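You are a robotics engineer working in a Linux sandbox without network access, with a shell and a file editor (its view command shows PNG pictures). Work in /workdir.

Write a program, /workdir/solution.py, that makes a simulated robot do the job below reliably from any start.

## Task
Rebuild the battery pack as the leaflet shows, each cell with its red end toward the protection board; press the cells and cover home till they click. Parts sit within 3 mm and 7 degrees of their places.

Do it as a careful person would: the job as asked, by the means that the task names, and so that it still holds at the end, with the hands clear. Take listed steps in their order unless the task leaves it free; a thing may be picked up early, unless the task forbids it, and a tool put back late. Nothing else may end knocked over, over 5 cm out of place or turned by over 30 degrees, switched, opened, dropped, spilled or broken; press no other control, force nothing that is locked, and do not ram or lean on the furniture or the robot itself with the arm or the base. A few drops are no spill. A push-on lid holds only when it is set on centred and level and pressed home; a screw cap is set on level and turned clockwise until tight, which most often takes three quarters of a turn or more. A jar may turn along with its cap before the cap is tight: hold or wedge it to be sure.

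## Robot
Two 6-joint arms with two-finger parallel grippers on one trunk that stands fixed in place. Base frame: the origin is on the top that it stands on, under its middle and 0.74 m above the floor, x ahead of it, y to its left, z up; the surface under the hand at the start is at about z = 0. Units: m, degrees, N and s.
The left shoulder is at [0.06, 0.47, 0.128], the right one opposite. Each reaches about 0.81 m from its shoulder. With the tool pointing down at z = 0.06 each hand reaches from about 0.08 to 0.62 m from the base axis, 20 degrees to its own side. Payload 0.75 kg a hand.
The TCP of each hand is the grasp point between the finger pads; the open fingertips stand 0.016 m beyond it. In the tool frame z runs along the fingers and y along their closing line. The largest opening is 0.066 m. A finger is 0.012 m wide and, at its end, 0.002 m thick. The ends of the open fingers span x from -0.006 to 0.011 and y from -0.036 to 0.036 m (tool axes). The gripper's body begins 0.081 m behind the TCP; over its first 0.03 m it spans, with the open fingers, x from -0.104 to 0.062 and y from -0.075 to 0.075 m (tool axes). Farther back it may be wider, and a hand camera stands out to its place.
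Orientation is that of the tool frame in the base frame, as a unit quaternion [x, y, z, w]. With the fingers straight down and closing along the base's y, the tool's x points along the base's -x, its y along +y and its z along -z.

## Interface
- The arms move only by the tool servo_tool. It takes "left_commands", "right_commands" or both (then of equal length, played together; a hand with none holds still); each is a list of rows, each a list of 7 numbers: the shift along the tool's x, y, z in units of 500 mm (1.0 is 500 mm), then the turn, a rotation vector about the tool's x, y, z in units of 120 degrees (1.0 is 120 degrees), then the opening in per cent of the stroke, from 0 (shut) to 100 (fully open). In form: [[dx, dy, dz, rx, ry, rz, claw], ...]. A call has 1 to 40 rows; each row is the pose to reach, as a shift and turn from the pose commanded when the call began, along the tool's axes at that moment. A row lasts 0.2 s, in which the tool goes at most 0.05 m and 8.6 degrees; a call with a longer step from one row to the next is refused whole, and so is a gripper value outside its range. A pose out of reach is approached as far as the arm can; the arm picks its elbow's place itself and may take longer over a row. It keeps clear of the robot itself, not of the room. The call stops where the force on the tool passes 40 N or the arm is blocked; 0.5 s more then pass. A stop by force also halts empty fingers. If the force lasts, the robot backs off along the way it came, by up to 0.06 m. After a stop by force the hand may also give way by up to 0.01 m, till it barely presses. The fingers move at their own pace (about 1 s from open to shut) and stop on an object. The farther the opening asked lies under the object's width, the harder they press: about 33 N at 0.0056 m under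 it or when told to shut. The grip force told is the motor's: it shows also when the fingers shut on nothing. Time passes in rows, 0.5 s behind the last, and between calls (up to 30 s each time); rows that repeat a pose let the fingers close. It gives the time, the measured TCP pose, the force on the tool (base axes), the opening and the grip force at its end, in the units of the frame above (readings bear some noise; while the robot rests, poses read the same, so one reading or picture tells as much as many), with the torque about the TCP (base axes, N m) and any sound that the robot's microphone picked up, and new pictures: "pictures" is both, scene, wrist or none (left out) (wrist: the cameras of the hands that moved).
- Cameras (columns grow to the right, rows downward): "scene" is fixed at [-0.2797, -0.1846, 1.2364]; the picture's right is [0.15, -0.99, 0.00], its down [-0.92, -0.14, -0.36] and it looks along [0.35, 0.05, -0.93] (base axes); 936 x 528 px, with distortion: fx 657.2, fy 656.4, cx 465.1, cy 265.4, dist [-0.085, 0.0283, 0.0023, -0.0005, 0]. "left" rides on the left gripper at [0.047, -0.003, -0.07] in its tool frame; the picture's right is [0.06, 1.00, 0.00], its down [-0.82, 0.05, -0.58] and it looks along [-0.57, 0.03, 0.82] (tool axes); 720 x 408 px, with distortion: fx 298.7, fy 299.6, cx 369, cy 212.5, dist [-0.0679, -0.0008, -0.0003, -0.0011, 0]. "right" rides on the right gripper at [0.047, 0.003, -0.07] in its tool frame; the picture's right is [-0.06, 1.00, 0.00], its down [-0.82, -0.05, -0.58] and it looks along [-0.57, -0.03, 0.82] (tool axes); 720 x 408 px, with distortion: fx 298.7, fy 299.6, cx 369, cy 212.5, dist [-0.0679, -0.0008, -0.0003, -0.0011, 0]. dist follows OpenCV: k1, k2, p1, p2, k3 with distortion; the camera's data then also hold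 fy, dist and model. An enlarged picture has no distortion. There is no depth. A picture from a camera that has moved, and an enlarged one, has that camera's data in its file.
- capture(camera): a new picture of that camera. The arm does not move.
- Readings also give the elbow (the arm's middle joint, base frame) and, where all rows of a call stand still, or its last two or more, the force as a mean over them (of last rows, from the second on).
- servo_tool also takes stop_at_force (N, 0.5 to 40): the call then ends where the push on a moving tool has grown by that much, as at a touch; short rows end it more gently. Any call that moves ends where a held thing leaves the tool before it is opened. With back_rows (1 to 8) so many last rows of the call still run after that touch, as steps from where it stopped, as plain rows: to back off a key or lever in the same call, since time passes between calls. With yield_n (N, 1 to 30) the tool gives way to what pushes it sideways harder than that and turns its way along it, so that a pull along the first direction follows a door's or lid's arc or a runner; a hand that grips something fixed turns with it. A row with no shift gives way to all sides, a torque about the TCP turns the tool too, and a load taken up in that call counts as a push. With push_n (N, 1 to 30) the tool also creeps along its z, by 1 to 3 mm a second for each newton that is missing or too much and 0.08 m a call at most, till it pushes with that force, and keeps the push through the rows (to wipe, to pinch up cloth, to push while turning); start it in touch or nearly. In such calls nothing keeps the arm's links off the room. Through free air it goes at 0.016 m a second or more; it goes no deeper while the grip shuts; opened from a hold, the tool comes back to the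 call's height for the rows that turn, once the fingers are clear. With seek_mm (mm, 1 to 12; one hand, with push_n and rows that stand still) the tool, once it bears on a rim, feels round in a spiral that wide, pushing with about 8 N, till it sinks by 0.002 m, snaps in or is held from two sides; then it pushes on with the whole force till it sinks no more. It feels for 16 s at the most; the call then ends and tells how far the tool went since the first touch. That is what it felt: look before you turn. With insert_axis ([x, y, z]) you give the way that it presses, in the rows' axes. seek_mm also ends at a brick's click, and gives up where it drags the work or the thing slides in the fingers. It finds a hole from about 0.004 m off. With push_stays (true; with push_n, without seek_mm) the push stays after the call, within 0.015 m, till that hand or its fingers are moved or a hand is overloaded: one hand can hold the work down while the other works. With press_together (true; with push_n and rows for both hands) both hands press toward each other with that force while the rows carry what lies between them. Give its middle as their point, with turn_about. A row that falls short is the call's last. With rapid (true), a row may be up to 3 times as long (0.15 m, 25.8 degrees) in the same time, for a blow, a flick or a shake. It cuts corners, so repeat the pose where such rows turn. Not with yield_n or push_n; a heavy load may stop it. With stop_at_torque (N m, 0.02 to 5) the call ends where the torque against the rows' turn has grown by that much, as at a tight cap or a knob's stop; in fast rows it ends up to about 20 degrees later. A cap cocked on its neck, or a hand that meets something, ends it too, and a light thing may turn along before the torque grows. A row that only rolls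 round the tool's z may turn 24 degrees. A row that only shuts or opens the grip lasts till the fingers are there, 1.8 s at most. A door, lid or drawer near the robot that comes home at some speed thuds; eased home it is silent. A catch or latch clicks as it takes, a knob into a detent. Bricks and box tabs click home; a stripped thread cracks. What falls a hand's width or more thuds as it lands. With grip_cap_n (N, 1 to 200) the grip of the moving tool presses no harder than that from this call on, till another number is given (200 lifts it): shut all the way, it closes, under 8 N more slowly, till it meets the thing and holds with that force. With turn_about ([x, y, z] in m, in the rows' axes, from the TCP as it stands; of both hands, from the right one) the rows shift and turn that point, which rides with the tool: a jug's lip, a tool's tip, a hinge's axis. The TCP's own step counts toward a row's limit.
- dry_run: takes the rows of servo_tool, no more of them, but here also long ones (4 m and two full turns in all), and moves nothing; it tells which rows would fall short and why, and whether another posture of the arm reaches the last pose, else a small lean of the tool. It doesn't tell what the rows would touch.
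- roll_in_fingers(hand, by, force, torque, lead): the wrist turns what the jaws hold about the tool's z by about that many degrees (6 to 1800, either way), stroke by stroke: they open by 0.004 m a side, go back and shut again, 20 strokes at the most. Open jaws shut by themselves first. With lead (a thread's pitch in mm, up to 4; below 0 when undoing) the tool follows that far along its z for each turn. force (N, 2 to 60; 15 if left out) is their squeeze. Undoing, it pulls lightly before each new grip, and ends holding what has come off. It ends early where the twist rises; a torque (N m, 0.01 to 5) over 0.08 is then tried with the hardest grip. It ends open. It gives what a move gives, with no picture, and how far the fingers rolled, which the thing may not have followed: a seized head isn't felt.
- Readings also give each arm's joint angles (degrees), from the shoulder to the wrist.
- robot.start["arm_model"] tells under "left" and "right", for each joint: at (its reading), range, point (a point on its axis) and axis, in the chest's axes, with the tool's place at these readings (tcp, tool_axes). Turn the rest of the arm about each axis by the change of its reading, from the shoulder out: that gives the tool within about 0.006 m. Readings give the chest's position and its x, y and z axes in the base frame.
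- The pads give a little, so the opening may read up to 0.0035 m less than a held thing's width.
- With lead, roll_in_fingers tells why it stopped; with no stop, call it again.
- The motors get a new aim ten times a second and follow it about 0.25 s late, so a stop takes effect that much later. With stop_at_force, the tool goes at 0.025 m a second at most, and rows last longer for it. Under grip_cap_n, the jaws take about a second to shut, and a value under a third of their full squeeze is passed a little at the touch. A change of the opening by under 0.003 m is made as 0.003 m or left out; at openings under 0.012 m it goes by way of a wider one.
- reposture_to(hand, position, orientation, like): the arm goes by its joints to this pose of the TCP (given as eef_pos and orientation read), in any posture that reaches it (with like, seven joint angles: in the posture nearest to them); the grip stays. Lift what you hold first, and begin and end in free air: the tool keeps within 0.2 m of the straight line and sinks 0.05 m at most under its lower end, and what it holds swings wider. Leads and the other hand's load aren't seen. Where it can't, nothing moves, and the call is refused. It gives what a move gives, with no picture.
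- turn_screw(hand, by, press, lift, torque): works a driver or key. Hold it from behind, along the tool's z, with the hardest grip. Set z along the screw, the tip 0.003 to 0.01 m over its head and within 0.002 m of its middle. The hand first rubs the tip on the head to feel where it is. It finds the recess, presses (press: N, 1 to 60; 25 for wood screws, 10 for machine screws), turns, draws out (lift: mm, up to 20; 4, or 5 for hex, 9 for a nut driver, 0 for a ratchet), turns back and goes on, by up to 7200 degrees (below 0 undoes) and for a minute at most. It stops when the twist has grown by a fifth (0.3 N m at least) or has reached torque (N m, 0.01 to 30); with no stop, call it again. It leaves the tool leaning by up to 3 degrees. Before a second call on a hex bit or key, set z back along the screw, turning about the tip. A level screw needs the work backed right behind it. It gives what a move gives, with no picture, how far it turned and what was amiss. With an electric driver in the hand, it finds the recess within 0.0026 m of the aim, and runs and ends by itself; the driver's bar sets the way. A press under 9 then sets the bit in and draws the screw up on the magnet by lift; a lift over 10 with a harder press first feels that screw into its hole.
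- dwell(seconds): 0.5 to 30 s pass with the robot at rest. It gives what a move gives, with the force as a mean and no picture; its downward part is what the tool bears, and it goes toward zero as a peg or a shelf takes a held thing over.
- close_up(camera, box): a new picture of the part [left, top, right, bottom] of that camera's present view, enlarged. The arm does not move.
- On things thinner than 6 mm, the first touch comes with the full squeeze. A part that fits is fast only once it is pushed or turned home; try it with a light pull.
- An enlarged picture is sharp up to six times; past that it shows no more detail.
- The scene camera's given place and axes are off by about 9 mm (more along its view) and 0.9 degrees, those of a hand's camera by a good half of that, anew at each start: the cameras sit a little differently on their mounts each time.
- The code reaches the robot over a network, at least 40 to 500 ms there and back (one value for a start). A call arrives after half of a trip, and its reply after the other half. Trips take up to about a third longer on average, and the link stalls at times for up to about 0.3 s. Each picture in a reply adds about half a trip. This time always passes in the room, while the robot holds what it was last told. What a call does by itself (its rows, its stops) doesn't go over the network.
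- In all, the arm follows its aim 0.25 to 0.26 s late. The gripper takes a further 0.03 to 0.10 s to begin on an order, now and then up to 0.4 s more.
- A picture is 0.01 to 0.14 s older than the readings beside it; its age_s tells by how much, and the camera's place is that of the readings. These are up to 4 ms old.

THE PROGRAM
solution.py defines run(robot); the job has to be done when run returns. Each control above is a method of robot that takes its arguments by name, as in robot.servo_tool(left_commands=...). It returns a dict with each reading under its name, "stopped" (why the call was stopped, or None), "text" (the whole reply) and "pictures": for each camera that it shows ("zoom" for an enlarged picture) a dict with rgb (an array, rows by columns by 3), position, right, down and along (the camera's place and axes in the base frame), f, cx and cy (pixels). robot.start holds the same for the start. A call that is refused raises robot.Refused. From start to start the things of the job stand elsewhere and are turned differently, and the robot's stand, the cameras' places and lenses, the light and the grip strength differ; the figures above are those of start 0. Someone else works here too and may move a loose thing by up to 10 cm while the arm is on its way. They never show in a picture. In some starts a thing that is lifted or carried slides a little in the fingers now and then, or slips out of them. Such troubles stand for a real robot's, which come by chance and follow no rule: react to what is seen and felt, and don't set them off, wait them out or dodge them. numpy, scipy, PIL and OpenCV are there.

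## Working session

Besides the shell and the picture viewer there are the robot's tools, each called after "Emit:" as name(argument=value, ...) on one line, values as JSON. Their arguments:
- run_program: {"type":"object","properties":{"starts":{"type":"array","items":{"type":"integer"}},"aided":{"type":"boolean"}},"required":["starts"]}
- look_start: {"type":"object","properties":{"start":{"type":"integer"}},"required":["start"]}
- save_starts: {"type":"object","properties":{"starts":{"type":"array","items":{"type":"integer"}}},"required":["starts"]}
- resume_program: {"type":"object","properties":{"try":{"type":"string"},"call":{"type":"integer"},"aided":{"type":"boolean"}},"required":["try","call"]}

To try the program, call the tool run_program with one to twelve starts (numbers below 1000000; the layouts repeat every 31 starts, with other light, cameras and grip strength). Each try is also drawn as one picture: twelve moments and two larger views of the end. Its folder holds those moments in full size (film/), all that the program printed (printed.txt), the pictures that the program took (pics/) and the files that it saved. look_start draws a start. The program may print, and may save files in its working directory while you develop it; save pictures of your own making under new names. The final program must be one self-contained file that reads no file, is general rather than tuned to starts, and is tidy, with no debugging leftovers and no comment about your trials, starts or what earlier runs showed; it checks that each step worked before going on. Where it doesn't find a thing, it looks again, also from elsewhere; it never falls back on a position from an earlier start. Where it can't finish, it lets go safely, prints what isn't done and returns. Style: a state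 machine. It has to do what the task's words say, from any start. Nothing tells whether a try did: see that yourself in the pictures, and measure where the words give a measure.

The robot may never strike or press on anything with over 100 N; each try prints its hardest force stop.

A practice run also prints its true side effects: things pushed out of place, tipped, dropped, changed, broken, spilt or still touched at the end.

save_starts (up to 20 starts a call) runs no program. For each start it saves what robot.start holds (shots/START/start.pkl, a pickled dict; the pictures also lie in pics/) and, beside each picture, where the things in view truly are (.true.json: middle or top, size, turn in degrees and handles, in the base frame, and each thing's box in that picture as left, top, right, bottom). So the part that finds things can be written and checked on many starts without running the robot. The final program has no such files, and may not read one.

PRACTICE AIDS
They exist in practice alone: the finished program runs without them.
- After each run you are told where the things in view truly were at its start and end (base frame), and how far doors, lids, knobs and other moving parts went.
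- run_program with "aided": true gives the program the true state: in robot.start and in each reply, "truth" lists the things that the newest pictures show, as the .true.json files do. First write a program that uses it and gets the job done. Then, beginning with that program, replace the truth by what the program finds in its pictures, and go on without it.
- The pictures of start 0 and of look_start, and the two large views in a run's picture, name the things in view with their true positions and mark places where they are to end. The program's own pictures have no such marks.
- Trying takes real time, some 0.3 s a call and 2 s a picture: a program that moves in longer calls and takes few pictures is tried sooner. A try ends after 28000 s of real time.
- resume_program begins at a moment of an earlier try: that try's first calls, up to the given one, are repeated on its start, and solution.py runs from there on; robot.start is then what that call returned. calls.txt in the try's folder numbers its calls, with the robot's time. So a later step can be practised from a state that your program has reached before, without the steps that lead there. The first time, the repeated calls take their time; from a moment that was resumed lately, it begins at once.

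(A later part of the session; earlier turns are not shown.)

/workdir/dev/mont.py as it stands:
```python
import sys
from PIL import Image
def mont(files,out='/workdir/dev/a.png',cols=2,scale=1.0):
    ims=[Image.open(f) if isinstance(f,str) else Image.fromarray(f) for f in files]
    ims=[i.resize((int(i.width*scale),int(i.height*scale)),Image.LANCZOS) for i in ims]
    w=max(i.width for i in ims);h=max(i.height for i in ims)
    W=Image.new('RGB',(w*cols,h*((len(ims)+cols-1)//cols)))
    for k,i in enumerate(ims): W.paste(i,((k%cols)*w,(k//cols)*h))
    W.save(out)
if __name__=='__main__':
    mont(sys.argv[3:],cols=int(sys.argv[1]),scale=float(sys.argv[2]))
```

View /workdir/dev/a.png

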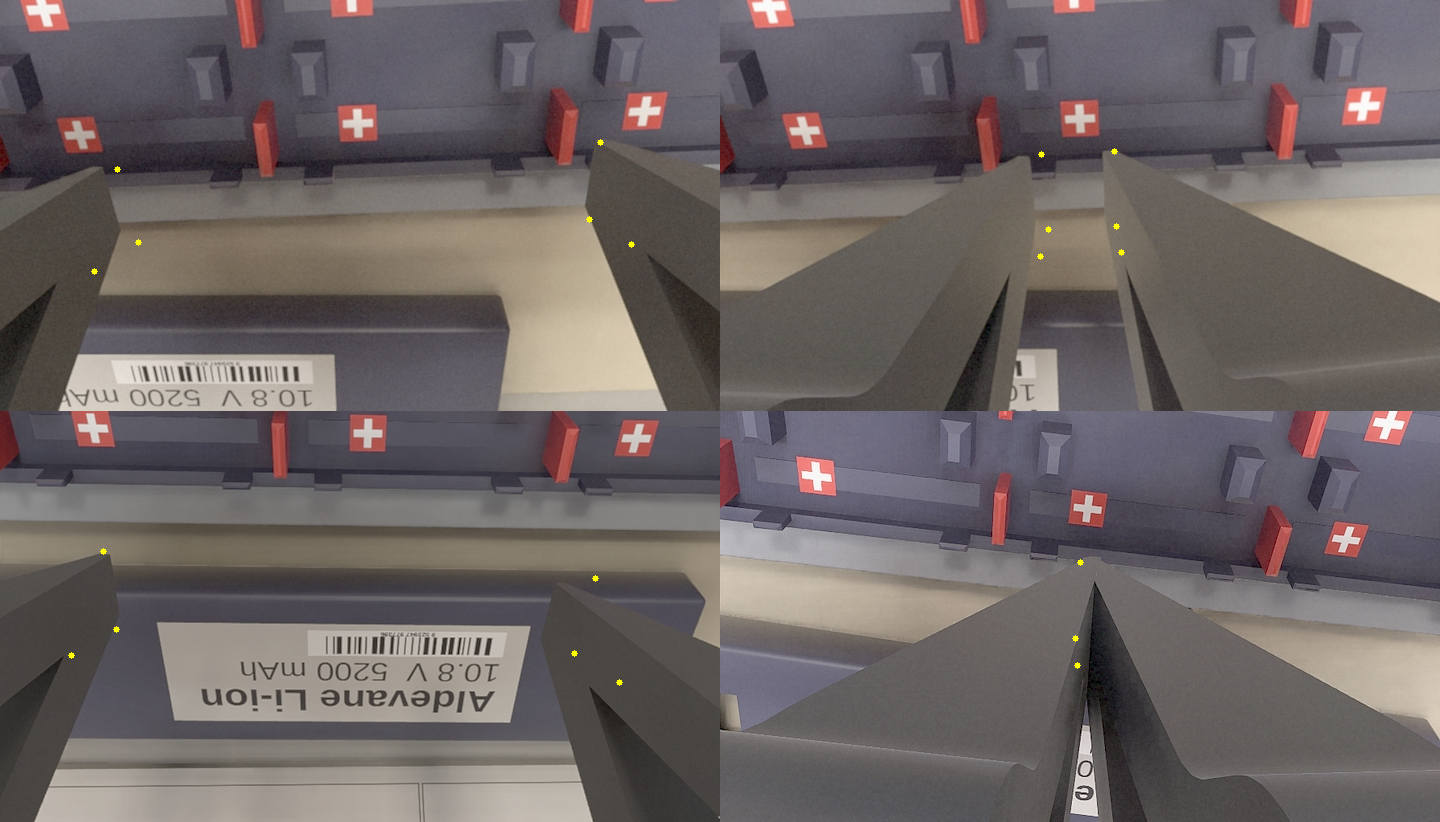

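```bash
cd /workdir && ls -la . src dev && cat src/00_head.py src/10_geom.py src/15_shapes.py
```

```text
.:
total 60
drwxr-xr-x  8 agent agent  4096 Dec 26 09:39 .
drwxr-xr-x 22 root  root   4096 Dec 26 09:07 ..
drwxr-xr-x  2 agent agent  4096 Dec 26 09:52 dev
drwxr-xr-x  2 agent agent  4096 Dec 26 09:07 pics
drwxr-xr-x  8 agent agent  4096 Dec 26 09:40 runs
drwxr-xr-x 36 agent agent  4096 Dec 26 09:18 shots
-rw-r--r--  1 agent agent 22509 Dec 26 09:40 solution.py
drwxr-xr-x  2 agent agent  4096 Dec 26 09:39 src
drwxr-xr-x  3 agent agent  4096 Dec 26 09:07 start0

dev:
total 23064
drwxr-xr-x 2 agent agent    4096 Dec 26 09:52 .
drwxr-xr-x 8 agent agent    4096 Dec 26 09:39 ..
-rw-r--r-- 1 agent agent    1617 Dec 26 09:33 P0.pkl
-rw-r--r-- 1 agent agent    2866 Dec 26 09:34 P1.pkl
-rw-r--r-- 1 agent agent    2866 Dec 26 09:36 P2.pkl
-rw-r--r-- 1 agent agent 1488791 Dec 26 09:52 a.png
-rw-r--r-- 1 agent agent    1795 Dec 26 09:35 ba.py
-rw-r--r-- 1 agent agent    1009 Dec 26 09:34 base.py
-rw-r--r-- 1 agent agent  148628 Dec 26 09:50 cal.pkl
-rw-r--r-- 1 agent agent    3356 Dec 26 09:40 exp2.py
-rw-r--r-- 1 agent agent    2334 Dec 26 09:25 explib.py
-rw-r--r-- 1 agent agent    1621 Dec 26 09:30 geo1.py
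-rw-r--r-- 1 agent agent    4045 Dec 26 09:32 geo2.py
-rw-r--r-- 1 agent agent    3522 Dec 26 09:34 geo3.py
-rw-r--r-- 1 agent agent    3050 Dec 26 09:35 geo4.py
-rw-r--r-- 1 agent agent    3447 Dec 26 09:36 geo5.py
-rw-r--r-- 1 agent agent 3637041 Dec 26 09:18 m0.png
-rw-r--r-- 1 agent agent 3997650 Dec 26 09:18 m12.png
-rw-r--r-- 1 agent agent 3970559 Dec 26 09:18 m18.png
-rw-r--r-- 1 agent agent 3868402 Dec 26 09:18 m24.png
-rw-r--r-- 1 agent agent 2616858 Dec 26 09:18 m30.png
-rw-r--r-- 1 agent agent 3789035 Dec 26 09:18 m6.png
-rw-r--r-- 1 agent agent     563 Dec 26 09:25 mont.py
-rw-r--r-- 1 agent agent     432 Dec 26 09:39 t1.py
-rw-r--r-- 1 agent agent    1719 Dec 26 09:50 t2.py
-rw-r--r-- 1 agent agent    1755 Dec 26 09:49 t3.py
-rw-r--r-- 1 agent agent    1791 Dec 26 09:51 t3b.py
-rw-r--r-- 1 agent agent     445 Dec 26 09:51 t4.py
-rw-r--r-- 1 agent agent     520 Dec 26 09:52 t5.py

src:
total 40
drwxr-xr-x 2 agent agent  4096 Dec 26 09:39 .
drwxr-xr-x 8 agent agent  4096 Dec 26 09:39 ..
-rw-r--r-- 1 agent agent   143 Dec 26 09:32 00_head.py
-rw-r--r-- 1 agent agent  4757 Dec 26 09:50 10_geom.py
-rw-r--r-- 1 agent agent  1354 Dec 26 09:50 15_shapes.py
-rw-r--r-- 1 agent agent 10554 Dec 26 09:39 20_vision.py
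-rw-r--r-- 1 agent agent  2408 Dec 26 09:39 30_kin.py
import cv2
import numpy as np
from scipy import ndimage
from scipy.optimize import least_squares
from scipy.spatial.transform import Rotation

# ---------------------------------------------------------------- poses (millimetres, 4 x 4)

EX, EY, EZ = np.eye(3)


def unit(v):
    return np.asarray(v, float) / (np.linalg.norm(v) + 1e-12)


def rot(vector):
    """Rotation matrix of a rotation vector in radians."""
    return cv2.Rodrigues(np.asarray(vector, float).reshape(3, 1))[0]


def turn(axis, degrees):
    return rot(unit(axis) * np.radians(degrees))


def rotvec(matrix):
    return Rotation.from_matrix(matrix).as_rotvec()


def pose(place=(0, 0, 0), axes=None):
    T = np.eye(4)
    T[:3, 3] = place
    if axes is not None:
        T[:3, :3] = axes
    return T


def inv(T):
    return pose(-T[:3, :3].T @ T[:3, 3], T[:3, :3].T)


def move(T, points):
    return np.asarray(points, float) @ T[:3, :3].T + T[:3, 3]


def step(six):
    """Pose of a shift (mm) and a rotation vector (radians)."""
    return pose(six[:3], rot(six[3:]))


def unstep(T):
    return np.r_[T[:3, 3], rotvec(T[:3, :3])]


def gap(A, B):
    """Distance in mm and angle in degrees between two poses."""
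    d = unstep(inv(A) @ B)
    return np.linalg.norm(d[:3]), np.degrees(np.linalg.norm(d[3:]))


def blend(A, B, share):
    axes = A[:3, :3] @ rot(share * rotvec(A[:3, :3].T @ B[:3, :3]))
    return pose(A[:3, 3] + share * (B[:3, 3] - A[:3, 3]), axes)


def raised(T, height):
    return pose((0, 0, height)) @ T


def heading(direction):
    return np.degrees(np.arctan2(direction[1], direction[0]))


def squared(matrix):
    u, _, v = np.linalg.svd(matrix)
    return u @ v


class Solid:
    """A convex body between two rings of corners. 'tint' names the colour measure that is higher inside its outline."""

    def __init__(self, low, high, tint=None, only_top=False, hollow=False):
        self.low, self.high = np.array(low, float), np.array(high, float)
        self.tint, self.only_top, self.hollow = tint, only_top, hollow
        self.corners = np.vstack([self.low, self.high])
        self.middle = self.corners.mean(0)
        self.reach = np.linalg.norm(self.corners - self.middle, axis=1).max()
        along = np.roll(self.low, -1, 0) - self.low
        cap = np.cross(along[0], along[1])
        normals = np.vstack([np.cross(along, self.high - self.low), cap, cap])
        normals /= np.linalg.norm(normals, axis=1, keepdims=True)
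        anchors = np.vstack([self.low, self.low[0], self.high[0]])
        normals *= np.sign(((anchors - self.middle) * normals).sum(1))[:, None]
        self.normals, self.offsets = normals, (normals * anchors).sum(1)

    def at(self, T):
        return Solid(move(T, self.low), move(T, self.high), self.tint, self.only_top, self.hollow)

    def edges(self, eye):
        """Pairs of corner numbers that make the outline seen from a point."""
        n = len(self.low)
        front = self.normals @ eye > self.offsets
        i = np.arange(n)
        j = (i + 1) % n
        top = np.c_[i, j] + n
        if self.only_top:
            return top if front[-1] else top[:0]
        sides = front[:n]
        return np.vstack([np.c_[i, j][sides != front[-2]], top[sides != front[-1]],
                          np.c_[i, i + n][sides != np.roll(sides, 1)]])

    def hides(self, eye, points, margin=0.0):
        """Whether the lines of sight from the eye to the points pass through the body."""
        room = self.offsets + margin - self.normals @ eye
        rate = (points - eye) @ self.normals.T
        rate[np.abs(rate) < 1e-9] = 1e-9
        cut = room / rate
        enter = np.where(rate < 0, cut, 0.0).max(1)
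        leave = np.where(rate > 0, cut, 1.0).min(1)
        return (enter < leave) & (enter < 0.995)

    def depth(self, points):
        """How far outside (above zero) or inside (below zero) the points lie."""
        return (points @ self.normals.T - self.offsets).max(-1)


def block(x, y, z, tint=None, only_top=False, taper=(0, 0), hollow=False):
    def ring(dx, dy, height):
        return [(x[0] + dx, y[0] + dy, height), (x[1] - dx, y[0] + dy, height),
                (x[1] - dx, y[1] - dy, height), (x[0] + dx, y[1] - dy, height)]
    return Solid(ring(0, 0, z[0]), ring(*taper, z[1]), tint, only_top, hollow)


def span(middle, size):
    return middle - size / 2, middle + size / 2


def rod(x, radius, tint=None, sides=36):
    """A cylinder along x."""
    a = np.linspace(0, 2 * np.pi, sides, endpoint=False)
    return Solid(*[np.c_[np.full(sides, end), radius * np.cos(a), radius * np.sin(a)] for end in x], tint)


def post(x, y, z, radius, tint=None, only_top=False, sides=20):
    """A cylinder along z."""
    a = np.linspace(0, 2 * np.pi, sides, endpoint=False)
    return Solid(*[np.c_[x + radius * np.cos(a), y + radius * np.sin(a), np.full(sides, end)] for end in z],
                 tint, only_top)


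# ---------------------------------------------------------------- the parts
# The work frame is the shell's: x toward the protection board, z up from the table.

BOARD_TOP = 5.0
CELL_RADIUS = 9.0
SLOT_X = (56.0, -13.0, -82.0)
ROW_Y = 15.0
PCB_SEAT = pose((104.2, 0, 18.5), turn(EZ, 90))
COVER_SEAT = pose((0, 0, 19.0))
SIDES = (-1, 1)

CELL = [rod((-32.5, 21.5), CELL_RADIUS, "green"), rod((21.5, 32.5), CELL_RADIUS, "red")]
PCB = [block((-22, 22), (-9, 9), (0, 1.6), "green"),
       block((-11, 11), (-4.85, 4.85), (1.6, 19.3)),
       *[post(side * 17.5, 0, (1.6, 1.7), 2.36, "red", True) for side in SIDES]]
COVER = [block((-121, 121), (-28.9, 28.9), (0, 17.8), "dark"),
         block((-71, 42), (-19, 19), (17.8, 18), "light", True)]
JIG = [block((-136, 136), (-41.8, 41.8), (BOARD_TOP, 14.1), "grey", True),
       block((-121.2, 121.2), (-28.7, 28.7), (14.1, 19.1), "dark", hollow=True),
       *[block(sorted((a * 121, a * 132.2)), span(b * 14.1, 15.8), (14.1, 17.7), "red")
         for a in SIDES for b in SIDES]]
FITTINGS = [solid for x in SLOT_X for side in SIDES for solid in (
    block(span(x + 13.1, 9.5), span(side * ROW_Y, 9.5), (16.8, 16.9), "red", True),
    block(span(x + 34.6, 3.3), span(side * ROW_Y, 13.4), (16.9, 31), "red"))]
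CLIPS = [block(span(x + side * 23, 7), (-5.7, 5.7), (17, 27)) for x in SLOT_X for side in SIDES]
```

```bash
cd /workdir && cat src/20_vision.py src/30_kin.py
```

```text
# ---------------------------------------------------------------- fitting outlines of known shapes to pictures

TINTS = {"red": (1, -1, 0), "green": (-0.5, 1, -0.5), "grey": (-1, 0, 1), "dark": None, "light": None}


class View:
    """An undistorted picture with its lens."""

    def __init__(self, picture):
        self.rgb = np.asarray(picture["rgb"], np.float32)
        self.f = float(picture["f"])
        self.centre = np.array([picture["cx"], picture["cy"]], float)
        self.size = np.array(self.rgb.shape[1::-1])
        axes = squared(np.c_[picture["right"], picture["down"], picture["along"]])
        self.told = pose(np.array(picture["position"]) * 1000, axes)
        self.smooth = cv2.GaussianBlur(self.rgb, (0, 0), 0.6)

    def pixels(self, points):
        return points[..., :2] / np.maximum(points[..., 2:], 1.0) * self.f + self.centre

    def rays(self, pixels):
        flat = (np.asarray(pixels, float) - self.centre) / self.f
        return np.concatenate([flat, np.ones_like(flat[..., :1])], -1)

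    def holds(self, pixels, border=2):
        return ((pixels > border) & (pixels < self.size - 1 - border)).all(-1)

    def sample(self, pixels, image=None):
        grid = np.asarray(pixels, np.float32)
        return cv2.remap(self.smooth if image is None else image, grid[..., 0], grid[..., 1], cv2.INTER_LINEAR,
                         borderMode=cv2.BORDER_REPLICATE)


def measure(rgb, tint):
    total = rgb.sum(-1)
    if tint in ("dark", "light"):
        return np.log(total + 40) * (0.2 if tint == "light" else -0.2)
    return rgb @ np.array(TINTS[tint], np.float32) / (total + 30)


def outline(view, solids, T, blockers=(), spacing=4.0):
    """Points on the visible outlines of solids at pose T in the camera's frame.

    Gives rows of: the solid's number, its two corner numbers, the share along that edge; then points and directions.
    Blockers are solids in the camera's frame that may stand in the way."""
    eye = inv(T)[:3, 3]
    tags, points, tangents = [], [], []
    for k, solid in enumerate(solids):
        pairs = solid.edges(eye) if solid.tint else []
        if not len(pairs):
            continue
        a, b = solid.corners[pairs[:, 0]], solid.corners[pairs[:, 1]]
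        ends = move(T, a), move(T, b)
        length = np.linalg.norm(view.pixels(ends[0]) - view.pixels(ends[1]), axis=1)
        total = np.cumsum(np.minimum(length, 1200)) / spacing
        count = np.diff(np.r_[0, np.round(total)]).astype(int)
        edge = np.repeat(np.arange(len(pairs)), count)
        share = (np.arange(len(edge)) - np.repeat(np.cumsum(count) - count, count) + 0.5) / count[edge]
        tags.append(np.c_[np.full(len(edge), k), pairs[edge], share])
        points.append(a[edge] + share[:, None] * (b - a)[edge])
        tangents.append(((b - a) / np.linalg.norm(b - a, axis=1, keepdims=True))[edge])
    if not tags:
        return np.zeros((0, 4)), np.zeros((0, 3)), np.zeros((0, 3))
    tags, points, tangents = np.vstack(tags), np.vstack(points), np.vstack(tangents)
    seen = move(T, points)
    keep = (seen[:, 2] > 20) & view.holds(view.pixels(seen), 4)
    tags, points, tangents, seen = tags[keep], points[keep], tangents[keep], seen[keep]
    keep = np.ones(len(points), bool)
    for k, solid in enumerate(solids):
        if not solid.hollow:
            keep &= ~(solid.hides(eye, points, -0.05) & (tags[:, 0] != k))
    for solid in blockers:
        keep &= ~solid.hides(np.zeros(3), seen, 1.0)
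    return tags[keep], points[keep], tangents[keep]


def match(view, solids, T, reach, blockers=(), spacing=4.0):
    """Looks across each outline point, up to 'reach' pixels, for the edge that belongs there."""
    tags, points, tangents = outline(view, solids, T, blockers, spacing)
    if not len(points):
        return tags, points, np.zeros((0, 2)), np.zeros((0, 2)), np.zeros(0)
    owner = tags[:, 0].astype(int)
    here = view.pixels(move(T, points))
    along = view.pixels(move(T, points + 0.1 * tangents)) - here
    along /= np.linalg.norm(along, axis=1, keepdims=True) + 1e-12
    inward = along[:, ::-1] * (1, -1)
    middles = np.array([s.high.mean(0) if s.only_top else s.middle for s in solids])
    inward *= np.sign(((view.pixels(move(T, middles))[owner] - here) * inward).sum(1))[:, None]
    half = int(np.ceil(reach)) + 2
    across = np.arange(-half, half + 1)
    line = here[:, None] + across[None, :, None] * inward[:, None]
    colours = sum(view.sample(line + s * along[:, None]) for s in (-1.5, 0.0, 1.5)) / 3
    level = np.zeros(colours.shape[:2], np.float32)
    for tint in {solids[k].tint for k in set(owner)}:
        mine = np.array([s.tint == tint for s in solids])[owner]
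        level[mine] = measure(colours[mine], tint)
    rise = (level[:, 2:] - level[:, :-2]) * view.holds(line[:, 1:-1], 1)
    inner = rise[:, 1:-1]
    peak = (inner >= rise[:, :-2]) & (inner >= rise[:, 2:])
    best = np.argmax(np.minimum(inner, 0.2) * peak * np.exp(-0.5 * (across[2:-2] / reach) ** 2), 1)
    rows = np.arange(len(best))
    low, top, high = (rise[rows, best + k] for k in range(3))
    shift = across[2:-2][best] + np.clip(0.5 * (low - high) / np.minimum(low - 2 * top + high, -1e-9), -0.5, 0.5)
    strength = np.clip((top - 0.015) / 0.03, 0, 1) * peak[rows, best]
    return tags, points, inward, here + shift[:, None] * inward, strength


class Fit:
    """The pose of a shape in the camera's frame, the share of its outline that was found, and how firm the pose is."""

    def __init__(self, T, found, owner, firmness):
        self.T, self.found, self.owner, self.firmness = T, found, owner, firmness
        self.count = len(found)
        self.support = float(found.mean()) if self.count else 0.0

    def good(self, support, count=40):
        return self.support >= support and self.count >= count


def fit_outline(views, solids, T, doubt, reaches, blockers=(), pivot=(0, 0, 0), spacing=4.0):
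    """Refines a shape's pose. 'doubt' bounds it (mm and degrees, in the shape's axes about the pivot);
    'reaches' are the search widths of the rounds, in mm at the pivot."""
    hinge = pose(pivot)
    start = T
    stiffness = np.diag(1 / (np.array(doubt, float) * ([1] * 3 + [np.pi / 180] * 3)) ** 2)
    firmness = np.zeros((6, 6))
    for reach in reaches:
        scale = 1 / max(np.linalg.norm(move(T, pivot)), 60)
        widths = [max(reach * view.f * scale, 2.0) for view in views]
        pairs = [match(view, solids, T, width, blockers, spacing) for view, width in zip(views, widths)]
        for narrow in (1.0, 0.7, 0.5, 0.35, 0.35):
            firmness, pull = np.zeros((6, 6)), np.zeros(6)
            for view, width, (_, points, inward, target, strength) in zip(views, widths, pairs):
                seen = move(T, points)
                miss = ((target - view.pixels(seen)) * inward).sum(1)
                bound = max(width * narrow, 1.3)
                weight = strength * np.clip(1 - (miss / bound) ** 2, 0, 1) ** 2 / max(bound, 2.0) ** 2
                slope = np.c_[inward, -(inward * seen[:, :2]).sum(1) / seen[:, 2]] * (view.f / seen[:, 2:])
                slope = slope @ T[:3, :3]
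                J = np.c_[slope, np.cross(points - pivot, slope)]
                firmness += J.T @ (J * weight[:, None])
                pull += J.T @ (weight * miss)
            drift = unstep(inv(start @ hinge) @ T @ hinge)
            T = T @ hinge @ step(np.linalg.solve(firmness + stiffness, pull - stiffness @ drift)) @ inv(hinge)
    found, owner = [], []
    for view in views:
        width = max(0.5 * view.f / max(np.linalg.norm(move(T, pivot)), 60), 1.2)
        tags, points, inward, target, strength = match(view, solids, T, 2 * width, blockers, spacing)
        miss = ((target - view.pixels(move(T, points))) * inward).sum(1)
        found.append((np.abs(miss) < width) & (strength > 0.25))
        owner.append(tags[:, 0].astype(int))
    return Fit(T, np.concatenate(found), np.concatenate(owner), inv_step_frame(hinge, firmness))


def inv_step_frame(hinge, firmness):
    """Restates the firmness of a pose, given about a pivot, about the shape's own origin."""
    carry = np.eye(6)
    carry[:3, 3:] = np.cross(np.eye(3), hinge[:3, 3]).T
    return carry.T @ firmness @ carry


def tint_maps(image, solids, blur):
    return {tint: cv2.GaussianBlur(measure(image, tint).astype(np.float32), (0, 0), blur)
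            for tint in {s.tint for s in solids} if tint}


def probes(view, solids, T, width, blockers=(), spacing=8.0):
    """Outline points with the image offset that leads 'width' mm inward from each, and their tints."""
    tags, points, tangents = outline(view, solids, T, blockers, spacing)
    owner = tags[:, 0].astype(int)
    seen = move(T, points)
    here = view.pixels(seen)
    along = view.pixels(move(T, points + 0.1 * tangents)) - here
    inward = along[:, ::-1] * (1, -1) / (np.linalg.norm(along, axis=1, keepdims=True) + 1e-12)
    middles = np.array([s.high.mean(0) if s.only_top else s.middle for s in solids])
    inward *= np.sign(((view.pixels(move(T, middles))[owner] - here) * inward).sum(1))[:, None]
    return points, inward * np.maximum(width * view.f / seen[:, 2:], 1.2), np.array([s.tint for s in solids])[owner]


def slide(view, solids, T, shifts, turns=(0,), lifts=(0,), pitch=2.0, blockers=(), pivot=(0, 0, 0)):
    """Tries a shape at a grid of places round T (in its own x and y, up to 'shifts' mm) and gives the best."""
    pixel = view.f / max(np.linalg.norm(move(T, pivot)), 60)
    points, inward, tints = probes(view, solids, T, 0.8 * pitch, blockers, max(3 * pixel, 4))
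    if len(points) < 10:
        return T
    maps = tint_maps(view.rgb, solids, max(0.45 * pitch * pixel, 0.6))
    grid = np.stack(np.meshgrid(*[np.arange(-s, s + 0.01, pitch) for s in shifts], [0.0]), -1).reshape(-1, 3)
    best = (-np.inf, T)
    for angle in turns:
        for lift in lifts:
            base = T @ pose(np.add(pivot, (0, 0, lift)), turn(EZ, angle)) @ pose(np.negative(pivot))
            at = view.pixels(move(base, points)[None] + (grid @ base[:3, :3].T)[:, None])
            score = np.zeros(len(grid))
            for tint in set(tints):
                mine = tints == tint
                rise = (view.sample(at[:, mine] + inward[mine], maps[tint])
                        - view.sample(at[:, mine] - inward[mine], maps[tint]))
                score += (np.clip(rise, -0.05, 0.15) * view.holds(at[:, mine])).sum(1)
            if score.max() > best[0]:
                best = (score.max(), base @ pose(grid[score.argmax()]))
    return best[1]


# ---------------------------------------------------------------- arm kinematics

MOVING = [0, 1, 3, 4, 5, 6]


class Chain:
    """The six joints of an arm, as the robot's model tells them. Angles in degrees, places in the base frame."""

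    def __init__(self, model, start):
        chest = pose(np.array(start["chest position"]) * 1000, squared(np.array(start["chest axes"], float).T))
        self.zero = np.array(model["at"], float)[MOVING]
        self.limits = np.array(model["range"], float)[MOVING]
        self.points = move(chest, np.array(model["point"])[MOVING] * 1000)
        self.axes = np.array([chest[:3, :3] @ unit(model["axis"][k]) for k in MOVING])
        self.tool = chest @ pose(np.array(model["tcp"]) * 1000, squared(np.array(model["tool_axes"], float).T))

    def frames(self, q):
        """The tool's pose, and each joint's point and axis."""
        R, t = np.eye(3), np.zeros(3)
        points, axes = np.empty((6, 3)), np.empty((6, 3))
        for k, angle in enumerate(np.radians(q - self.zero)):
            points[k], axes[k] = R @ self.points[k] + t, R @ self.axes[k]
            R = R @ rot(self.axes[k] * angle)
            t = points[k] - R @ self.points[k]
        return pose(t, R) @ self.tool, points, axes

    def at(self, q):
        return self.frames(q)[0]

    def jacobian(self, q):
        """The tool's pose, and its shift (mm) and turn (radians) per degree of each joint."""
        T, points, axes = self.frames(q)
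        return T, np.vstack([np.cross(axes, T[:3, 3] - points).T, axes.T]) * np.pi / 180

    def solve(self, T, seed):
        """Joint angles near the seed that reach a pose, whatever their limits; None where it is out of reach."""
        q = np.array(seed, float)
        weight = np.array([1, 1, 1, 200, 200, 200.0])
        for _ in range(25):
            now, J = self.jacobian(q)
            miss = np.r_[T[:3, 3] - now[:3, 3], cv2.Rodrigues(T[:3, :3] @ now[:3, :3].T)[0].ravel()] * weight
            if np.abs(miss).max() < 0.02:
                return q
            J = J * weight[:, None]
            change = np.linalg.solve(J.T @ J + 1e-3 * np.eye(6), J.T @ miss)
            q += change * min(1.0, 35 / np.abs(change[:5]).max(initial=1e-9))
        return None

    def room(self, q):
        """Degrees left to the nearest joint limit."""
        return min((q - self.limits[:, 0]).min(), (self.limits[:, 1] - q).min())
```

```bash
cd /workdir && cat dev/base.py dev/ba.py dev/exp2.py dev/t3.py dev/t5.py
```

```text
import glob,pickle,sys,time,json,os
def load(upto='99'):
    src=''.join(open(f).read() for f in sorted(glob.glob('/workdir/src/*.py')) if os.path.basename(f)[:2]<=upto)
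    g={}; exec(compile(src,'solution','exec'),g); return g
globals().update({k:v for k,v in load(os.environ.get('UPTO','99')).items() if k!='__builtins__'})
np.set_printoptions(precision=2,suppress=True,linewidth=170)
from PIL import Image
sys.path.insert(0,'/workdir/dev')
from mont import mont
def overlay(view,solids,T,blockers=(),up=1,img=None,reach=3):
    if img is None: img=cv2.resize(view.rgb.astype(np.uint8),None,fx=up,fy=up,interpolation=cv2.INTER_CUBIC)
    tags,points,inward,target,strength=match(view,solids,T,reach,blockers)
    px=view.pixels(move(T,points)); miss=((target-px)*inward).sum(1)
    for p,m,s in zip(px,miss,strength):
        q=np.round((p+0.5)*up-0.5).astype(int)
        cv2.rectangle(img,tuple(map(int,q)),tuple(map(int,q+(up>1))),(0,255,0) if (abs(m)<1.2 and s>.25) else (255,0,255),-1)
    return img
from base import *
S2B=pose((233,-50,0),turn(EZ,-90))
def fingers(e):
    tool=pose(e['p']*1000,e['R']); C=inv(View(e['pic']).told)@tool; w=e['w']*500
    return [Solid([(-8,s*(w-2),18),(13,s*(w-2),18),(13,s*(w+6),18),(-8,s*(w+6),18)],[(-20,s*(w-2),-45),(25,s*(w-2),-45),(25,s*(w+40),-45),(-20,s*(w+40),-45)]).at(C) for s in (-1,1)]
def bundle(fns,par,groups,GP,D,E,reaches,fixed=(),sp=6):
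    keys=[k for k in par if k not in fixed]
    for it,reach in enumerate(reaches):
        M=[]
        for gi,g in enumerate(groups):
            for k in g:
                for fn in fns:
                    m=match(D[k],fn(par),GP[gi],max(2,reach*D[k].f/500),fingers(E[k]),sp); ok=m[4]>0.5
                    M.append((gi,k,fn,[a[ok] for a in m]))
        def res(x):
            p={**par,**dict(zip(keys,x))}; r=[]; C={fn:[s.corners for s in fn(p)] for fn in fns}
            for fn in fns:
                n=max(len(c) for c in C[fn]); C[fn]=np.array([np.pad(c,((0,n-len(c)),(0,0))) for c in C[fn]])
            for gi,k,fn,(tags,_,inw,tg,st) in M:
                T=GP[gi]@step(x[len(keys)+6*gi:][:6]*[1,1,1,.01,.01,.01]); t=tags[:,:3].astype(int)
                a,b=C[fn][t[:,0],t[:,1]],C[fn][t[:,0],t[:,2]]
                r.append(((tg-D[k].pixels(move(T,a+(b-a)*tags[:,3:])))*inw).sum(1))
            r.append((x[:len(keys)]-[par[k] for k in keys])*0.3); r.append(x[len(keys):]*0.05)
            return np.concatenate(r)
        s=least_squares(res,np.r_[[par[k] for k in keys],np.zeros(6*len(groups))],loss='soft_l1' if it<2 else 'cauchy',f_scale=0.6,max_nfev=12)
        par={**par,**dict(zip(keys,s.x))}; GP=[T@step(s.x[len(keys)+6*i:][:6]*[1,1,1,.01,.01,.01]) for i,T in enumerate(GP)]
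    print(np.median(np.abs(res(s.x))),{k:round(float(v),2) for k,v in par.items()})
    return par,GP
import pickle
np.set_printoptions(precision=2,suppress=True,linewidth=160)
DOWN=np.diag([-1.,1,-1]); LOG=[]; MOV=[]
class XArm:
    def __init__(s,robot,side):
        s.r=robot;s.side=side;s.ch=Chain(robot.start['arm_model'][side],robot.start);s.upd(robot.start);s.c=s.ch.zero.copy();s.claw=100
    def upd(s,r):
        s.last=r; s.T=pose(np.array(r[s.side+'_eef_pos'])*1e3,Rotation.from_quat(r[s.side+'_orientation']).as_matrix()); s.q=np.array(r[s.side+'_joint angles'])[MOVING]; s.w=r[s.side+'_gripper_width']*1e3
    def goq(s,q,hold=0,v=35,tag='',n=1,**k):
        A=s.ch.at(s.c);d,a=gap(A,s.ch.at(q)); n=int(max(n,np.ceil(d/v),np.ceil(a/7)))
        rows=[list(unstep(inv(A)@s.ch.at(s.c+(q-s.c)*(i+1)/n))*([1/500]*3+[57.29578/120]*3))+[s.claw] for i in range(n)]
        rows+=[rows[-1]]*hold
        r=s.r.servo_tool(**{s.side+'_commands':rows},**k); q0=s.q; s.upd(r); s.c=q
        MOV.append(dict(side=s.side,tag=tag,c=q,q=s.q,q0=q0,T=s.T,F=r[s.side+'_ft_force'],M=r[s.side+'_moment']))
        extra=[l for l in r['text'].split('\n') if not l.startswith(('left','right','time','chest'))]
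        if r['stopped'] or extra: print(s.side,tag,r['stopped'],extra)
    def go(s,T,**k):
        q=s.c
        for f in (.25,.5,.75,1): q=s.ch.solve(blend(s.ch.at(s.c),T,f),q) if q is not None else None
        if q is None or s.ch.room(q)<3: print('skip',T[:3,3]); return False
        s.goq(q,**k); return True
    def snap(s,name,box=(0,0,720,408)):
        r=s.r.close_up(camera=s.side,box=list(box)); LOG.append(dict(name=name,side=s.side,pic=r['pictures']['zoom'],T=s.T,q=s.q,c=s.c,w=s.w,F=s.last[s.side+'_ft_force']))
def tool(p,yaw,pitch=0,lean=0): return pose(p,turn(EZ,yaw)@turn(EY,pitch)@turn(EX,lean)@DOWN)
def run(robot):
    sh=[t for t in robot.start['truth'] if t['name']=='battery shell'][0]['centre']; sx,sy=sh[0]*1e3,sh[1]*1e3
    arms=[XArm(robot,s) for s in ('right','left')]; rng=np.random.default_rng(0)
    for A,g in zip(arms,(-1,1)):
        A.go(pose(A.T[:3,3]+[-30,0,30],A.T[:3,:3])); A.go(tool((270,g*480,250),0))
    r=robot.close_up(camera='scene',box=[0,0,936,528]); LOG.append(dict(name='scene',side='scene',pic=r['pictures']['zoom']))
    for A,g in zip(arms,(-1,1)):
        A.go(tool((sx-20,g*300,200),0))
        k=0
        for dx,dy,z,yaw,pitch,lean in [(0,g*100,160,0,15,0),(0,0,150,0,0,0),(-80,0,100,0,0,0),(-80,g*150,90,-g*30,0,0),(0,g*200,90,-g*80,0,0),(15,g*80,60,-g*90,0,0),(-15,0,60,-g*90,0,0),(15,-g*60,60,-g*90,0,0),(60,0,80,-g*90,0,15*g),(0,0,80,-g*90,-20,0),(0,0,80,-g*90,20,0),(0,0,110,0,0,0),(0,0,60,g*90,0,0),(0,-g*100,70,g*90,0,0),(0,0,70,0,0,0),(0,-104,60,0,0,0)]:
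            if A.go(tool((sx+dx,sy+dy,z),yaw,pitch,lean),tag='big',hold=1): A.snap(f'{A.side}{k}')
            k+=1
        A.go(tool((sx,sy,80),0)); A.go(tool((sx,sy,70),-g*90),hold=1); c0=A.c.copy()
        for i,a in enumerate([0.5,1,1.5,2,1.7,1.4,1.1,.8,.5,.2,-.1,-.4,-.7,-.4,-.1,.2,.5,.8,1.1]):
            A.goq(c0+a*np.array([1,-1,1,1,1,1]),tag='wig',hold=1)
            if i%2==1 or i==18: A.snap(f'{A.side}w{i}',(120,0,600,272))
        A.go(tool((sx,sy,120),0))
        for c in (100,40,15,0):
            A.claw=c; A.goq(A.c,hold=2); A.snap(f'{A.side}f{c}',(220,100,520,270))
        A.claw=100
        A.go(tool((sx-20,g*300,200),0)); A.go(tool((270,g*480,250),0))
    pickle.dump((LOG,MOV,(sx,sy)),open('log.pkl','wb'))
from ba import *
np.set_printoptions(precision=2)
OUT=pickle.load(open('dev/cal.pkl','rb'))
def torques(ch,q):
    T,P,A=ch.frames(q)
    cm=[(P[1]+P[2])/2,(P[2]+P[4])/2,(P[4]+T[:3,3])/2-T[:3,0]*10]; m=[0.8,0.8,0.8]; first=[1,2,5]
    tau=np.zeros(6)
    for c,mm,l in zip(cm,m,first):
        for j in range(l+1): tau[j]+=A[j]@np.cross(c-P[j],[0,0,-9.81*mm])/1000
    return tau
for s in (2,7,20):
  st=pickle.load(open(f'shots/{s}/start.pkl','rb'))
  for side in ('right','left'):
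    ch=Chain(st['arm_model'][side],st); D=[o for o in OUT if o['s']==s and o['side']==side and o['sup']>0.6]
    D=[o for o in D if 'w' not in o['name'] or o['name'][-2:] in('w1','w9','17')]
    mount=pose(np.mean([(inv(o['T'])@o['told'])[:3,3] for o in D],0),squared(np.mean([(inv(o['T'])@o['told'])[:3,:3] for o in D],0)))
    for o in D: o['q2']=ch.solve(o['told']@inv(mount),o['q']); o['tau']=torques(ch,o['q2'])
    for name,sig in (('offsets',(0,0,0)),('flex',(1,0,0)),('flex+play',(1,1,0)),('flex+play+dir',(1,1,1))):
        def pred(x,o): return ch.at(o['q2']+x[:6]+sig[0]*x[12:18]*o['tau']+sig[1]*x[18:24]*np.tanh(o['tau']/0.03)+sig[2]*x[24:30]*np.clip((o['c']-o['q2'])/.2,-1,1))@mount@step(x[6:12]*[1,1,1,.01745,.01745,.01745])
        def errs(x): return np.array([np.r_[move(pred(x,o),(0,0,110))-move(o['true'],(0,0,110)),np.degrees(rotvec(pred(x,o)[:3,:3]@o['true'][:3,:3].T))] for o in D])
        def res(x): return np.r_[(errs(x)/[.5,.5,.5,.2,.2,.2]).ravel(),x/np.r_[[2]*6,[3]*3,[.4]*3,[.5]*6,[.5]*6,[.3]*6]]
        r=least_squares(res,np.zeros(30),loss='soft_l1'); x=r.x
        print(s,side,name,'rms',np.sqrt((errs(x)**2).mean(0)),*(('\n   off',x[:6],'cam',x[6:12],'\n   flex',x[12:18],'play',x[18:24],'dir',x[24:]) if name=='flex+play+dir' else ()))
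from ba import *
ims=[]
for s,n in ((2,'rightf100'),(2,'rightf15'),(20,'leftf100'),(7,'leftf0')):
    e=[e for e in pickle.load(open(f'runs/006_start{s}/log.pkl','rb'))[0] if e['name']==n][0]
    im=(255*(e['pic']['rgb']/255)**0.55).astype(np.uint8); v=View(e['pic']); C=inv(v.told)@e['T']; print(e['w'])
    for sg in (-1,1):
        for P in ((-6,sg*e['w']/2,16),(6,sg*e['w']/2,16),(0,sg*e['w']/2,0)):
            cv2.circle(im,tuple(int(a) for a in v.pixels(move(C,P))),3,(255,255,0),-1)
    ims.append(im)
mont(ims)
```

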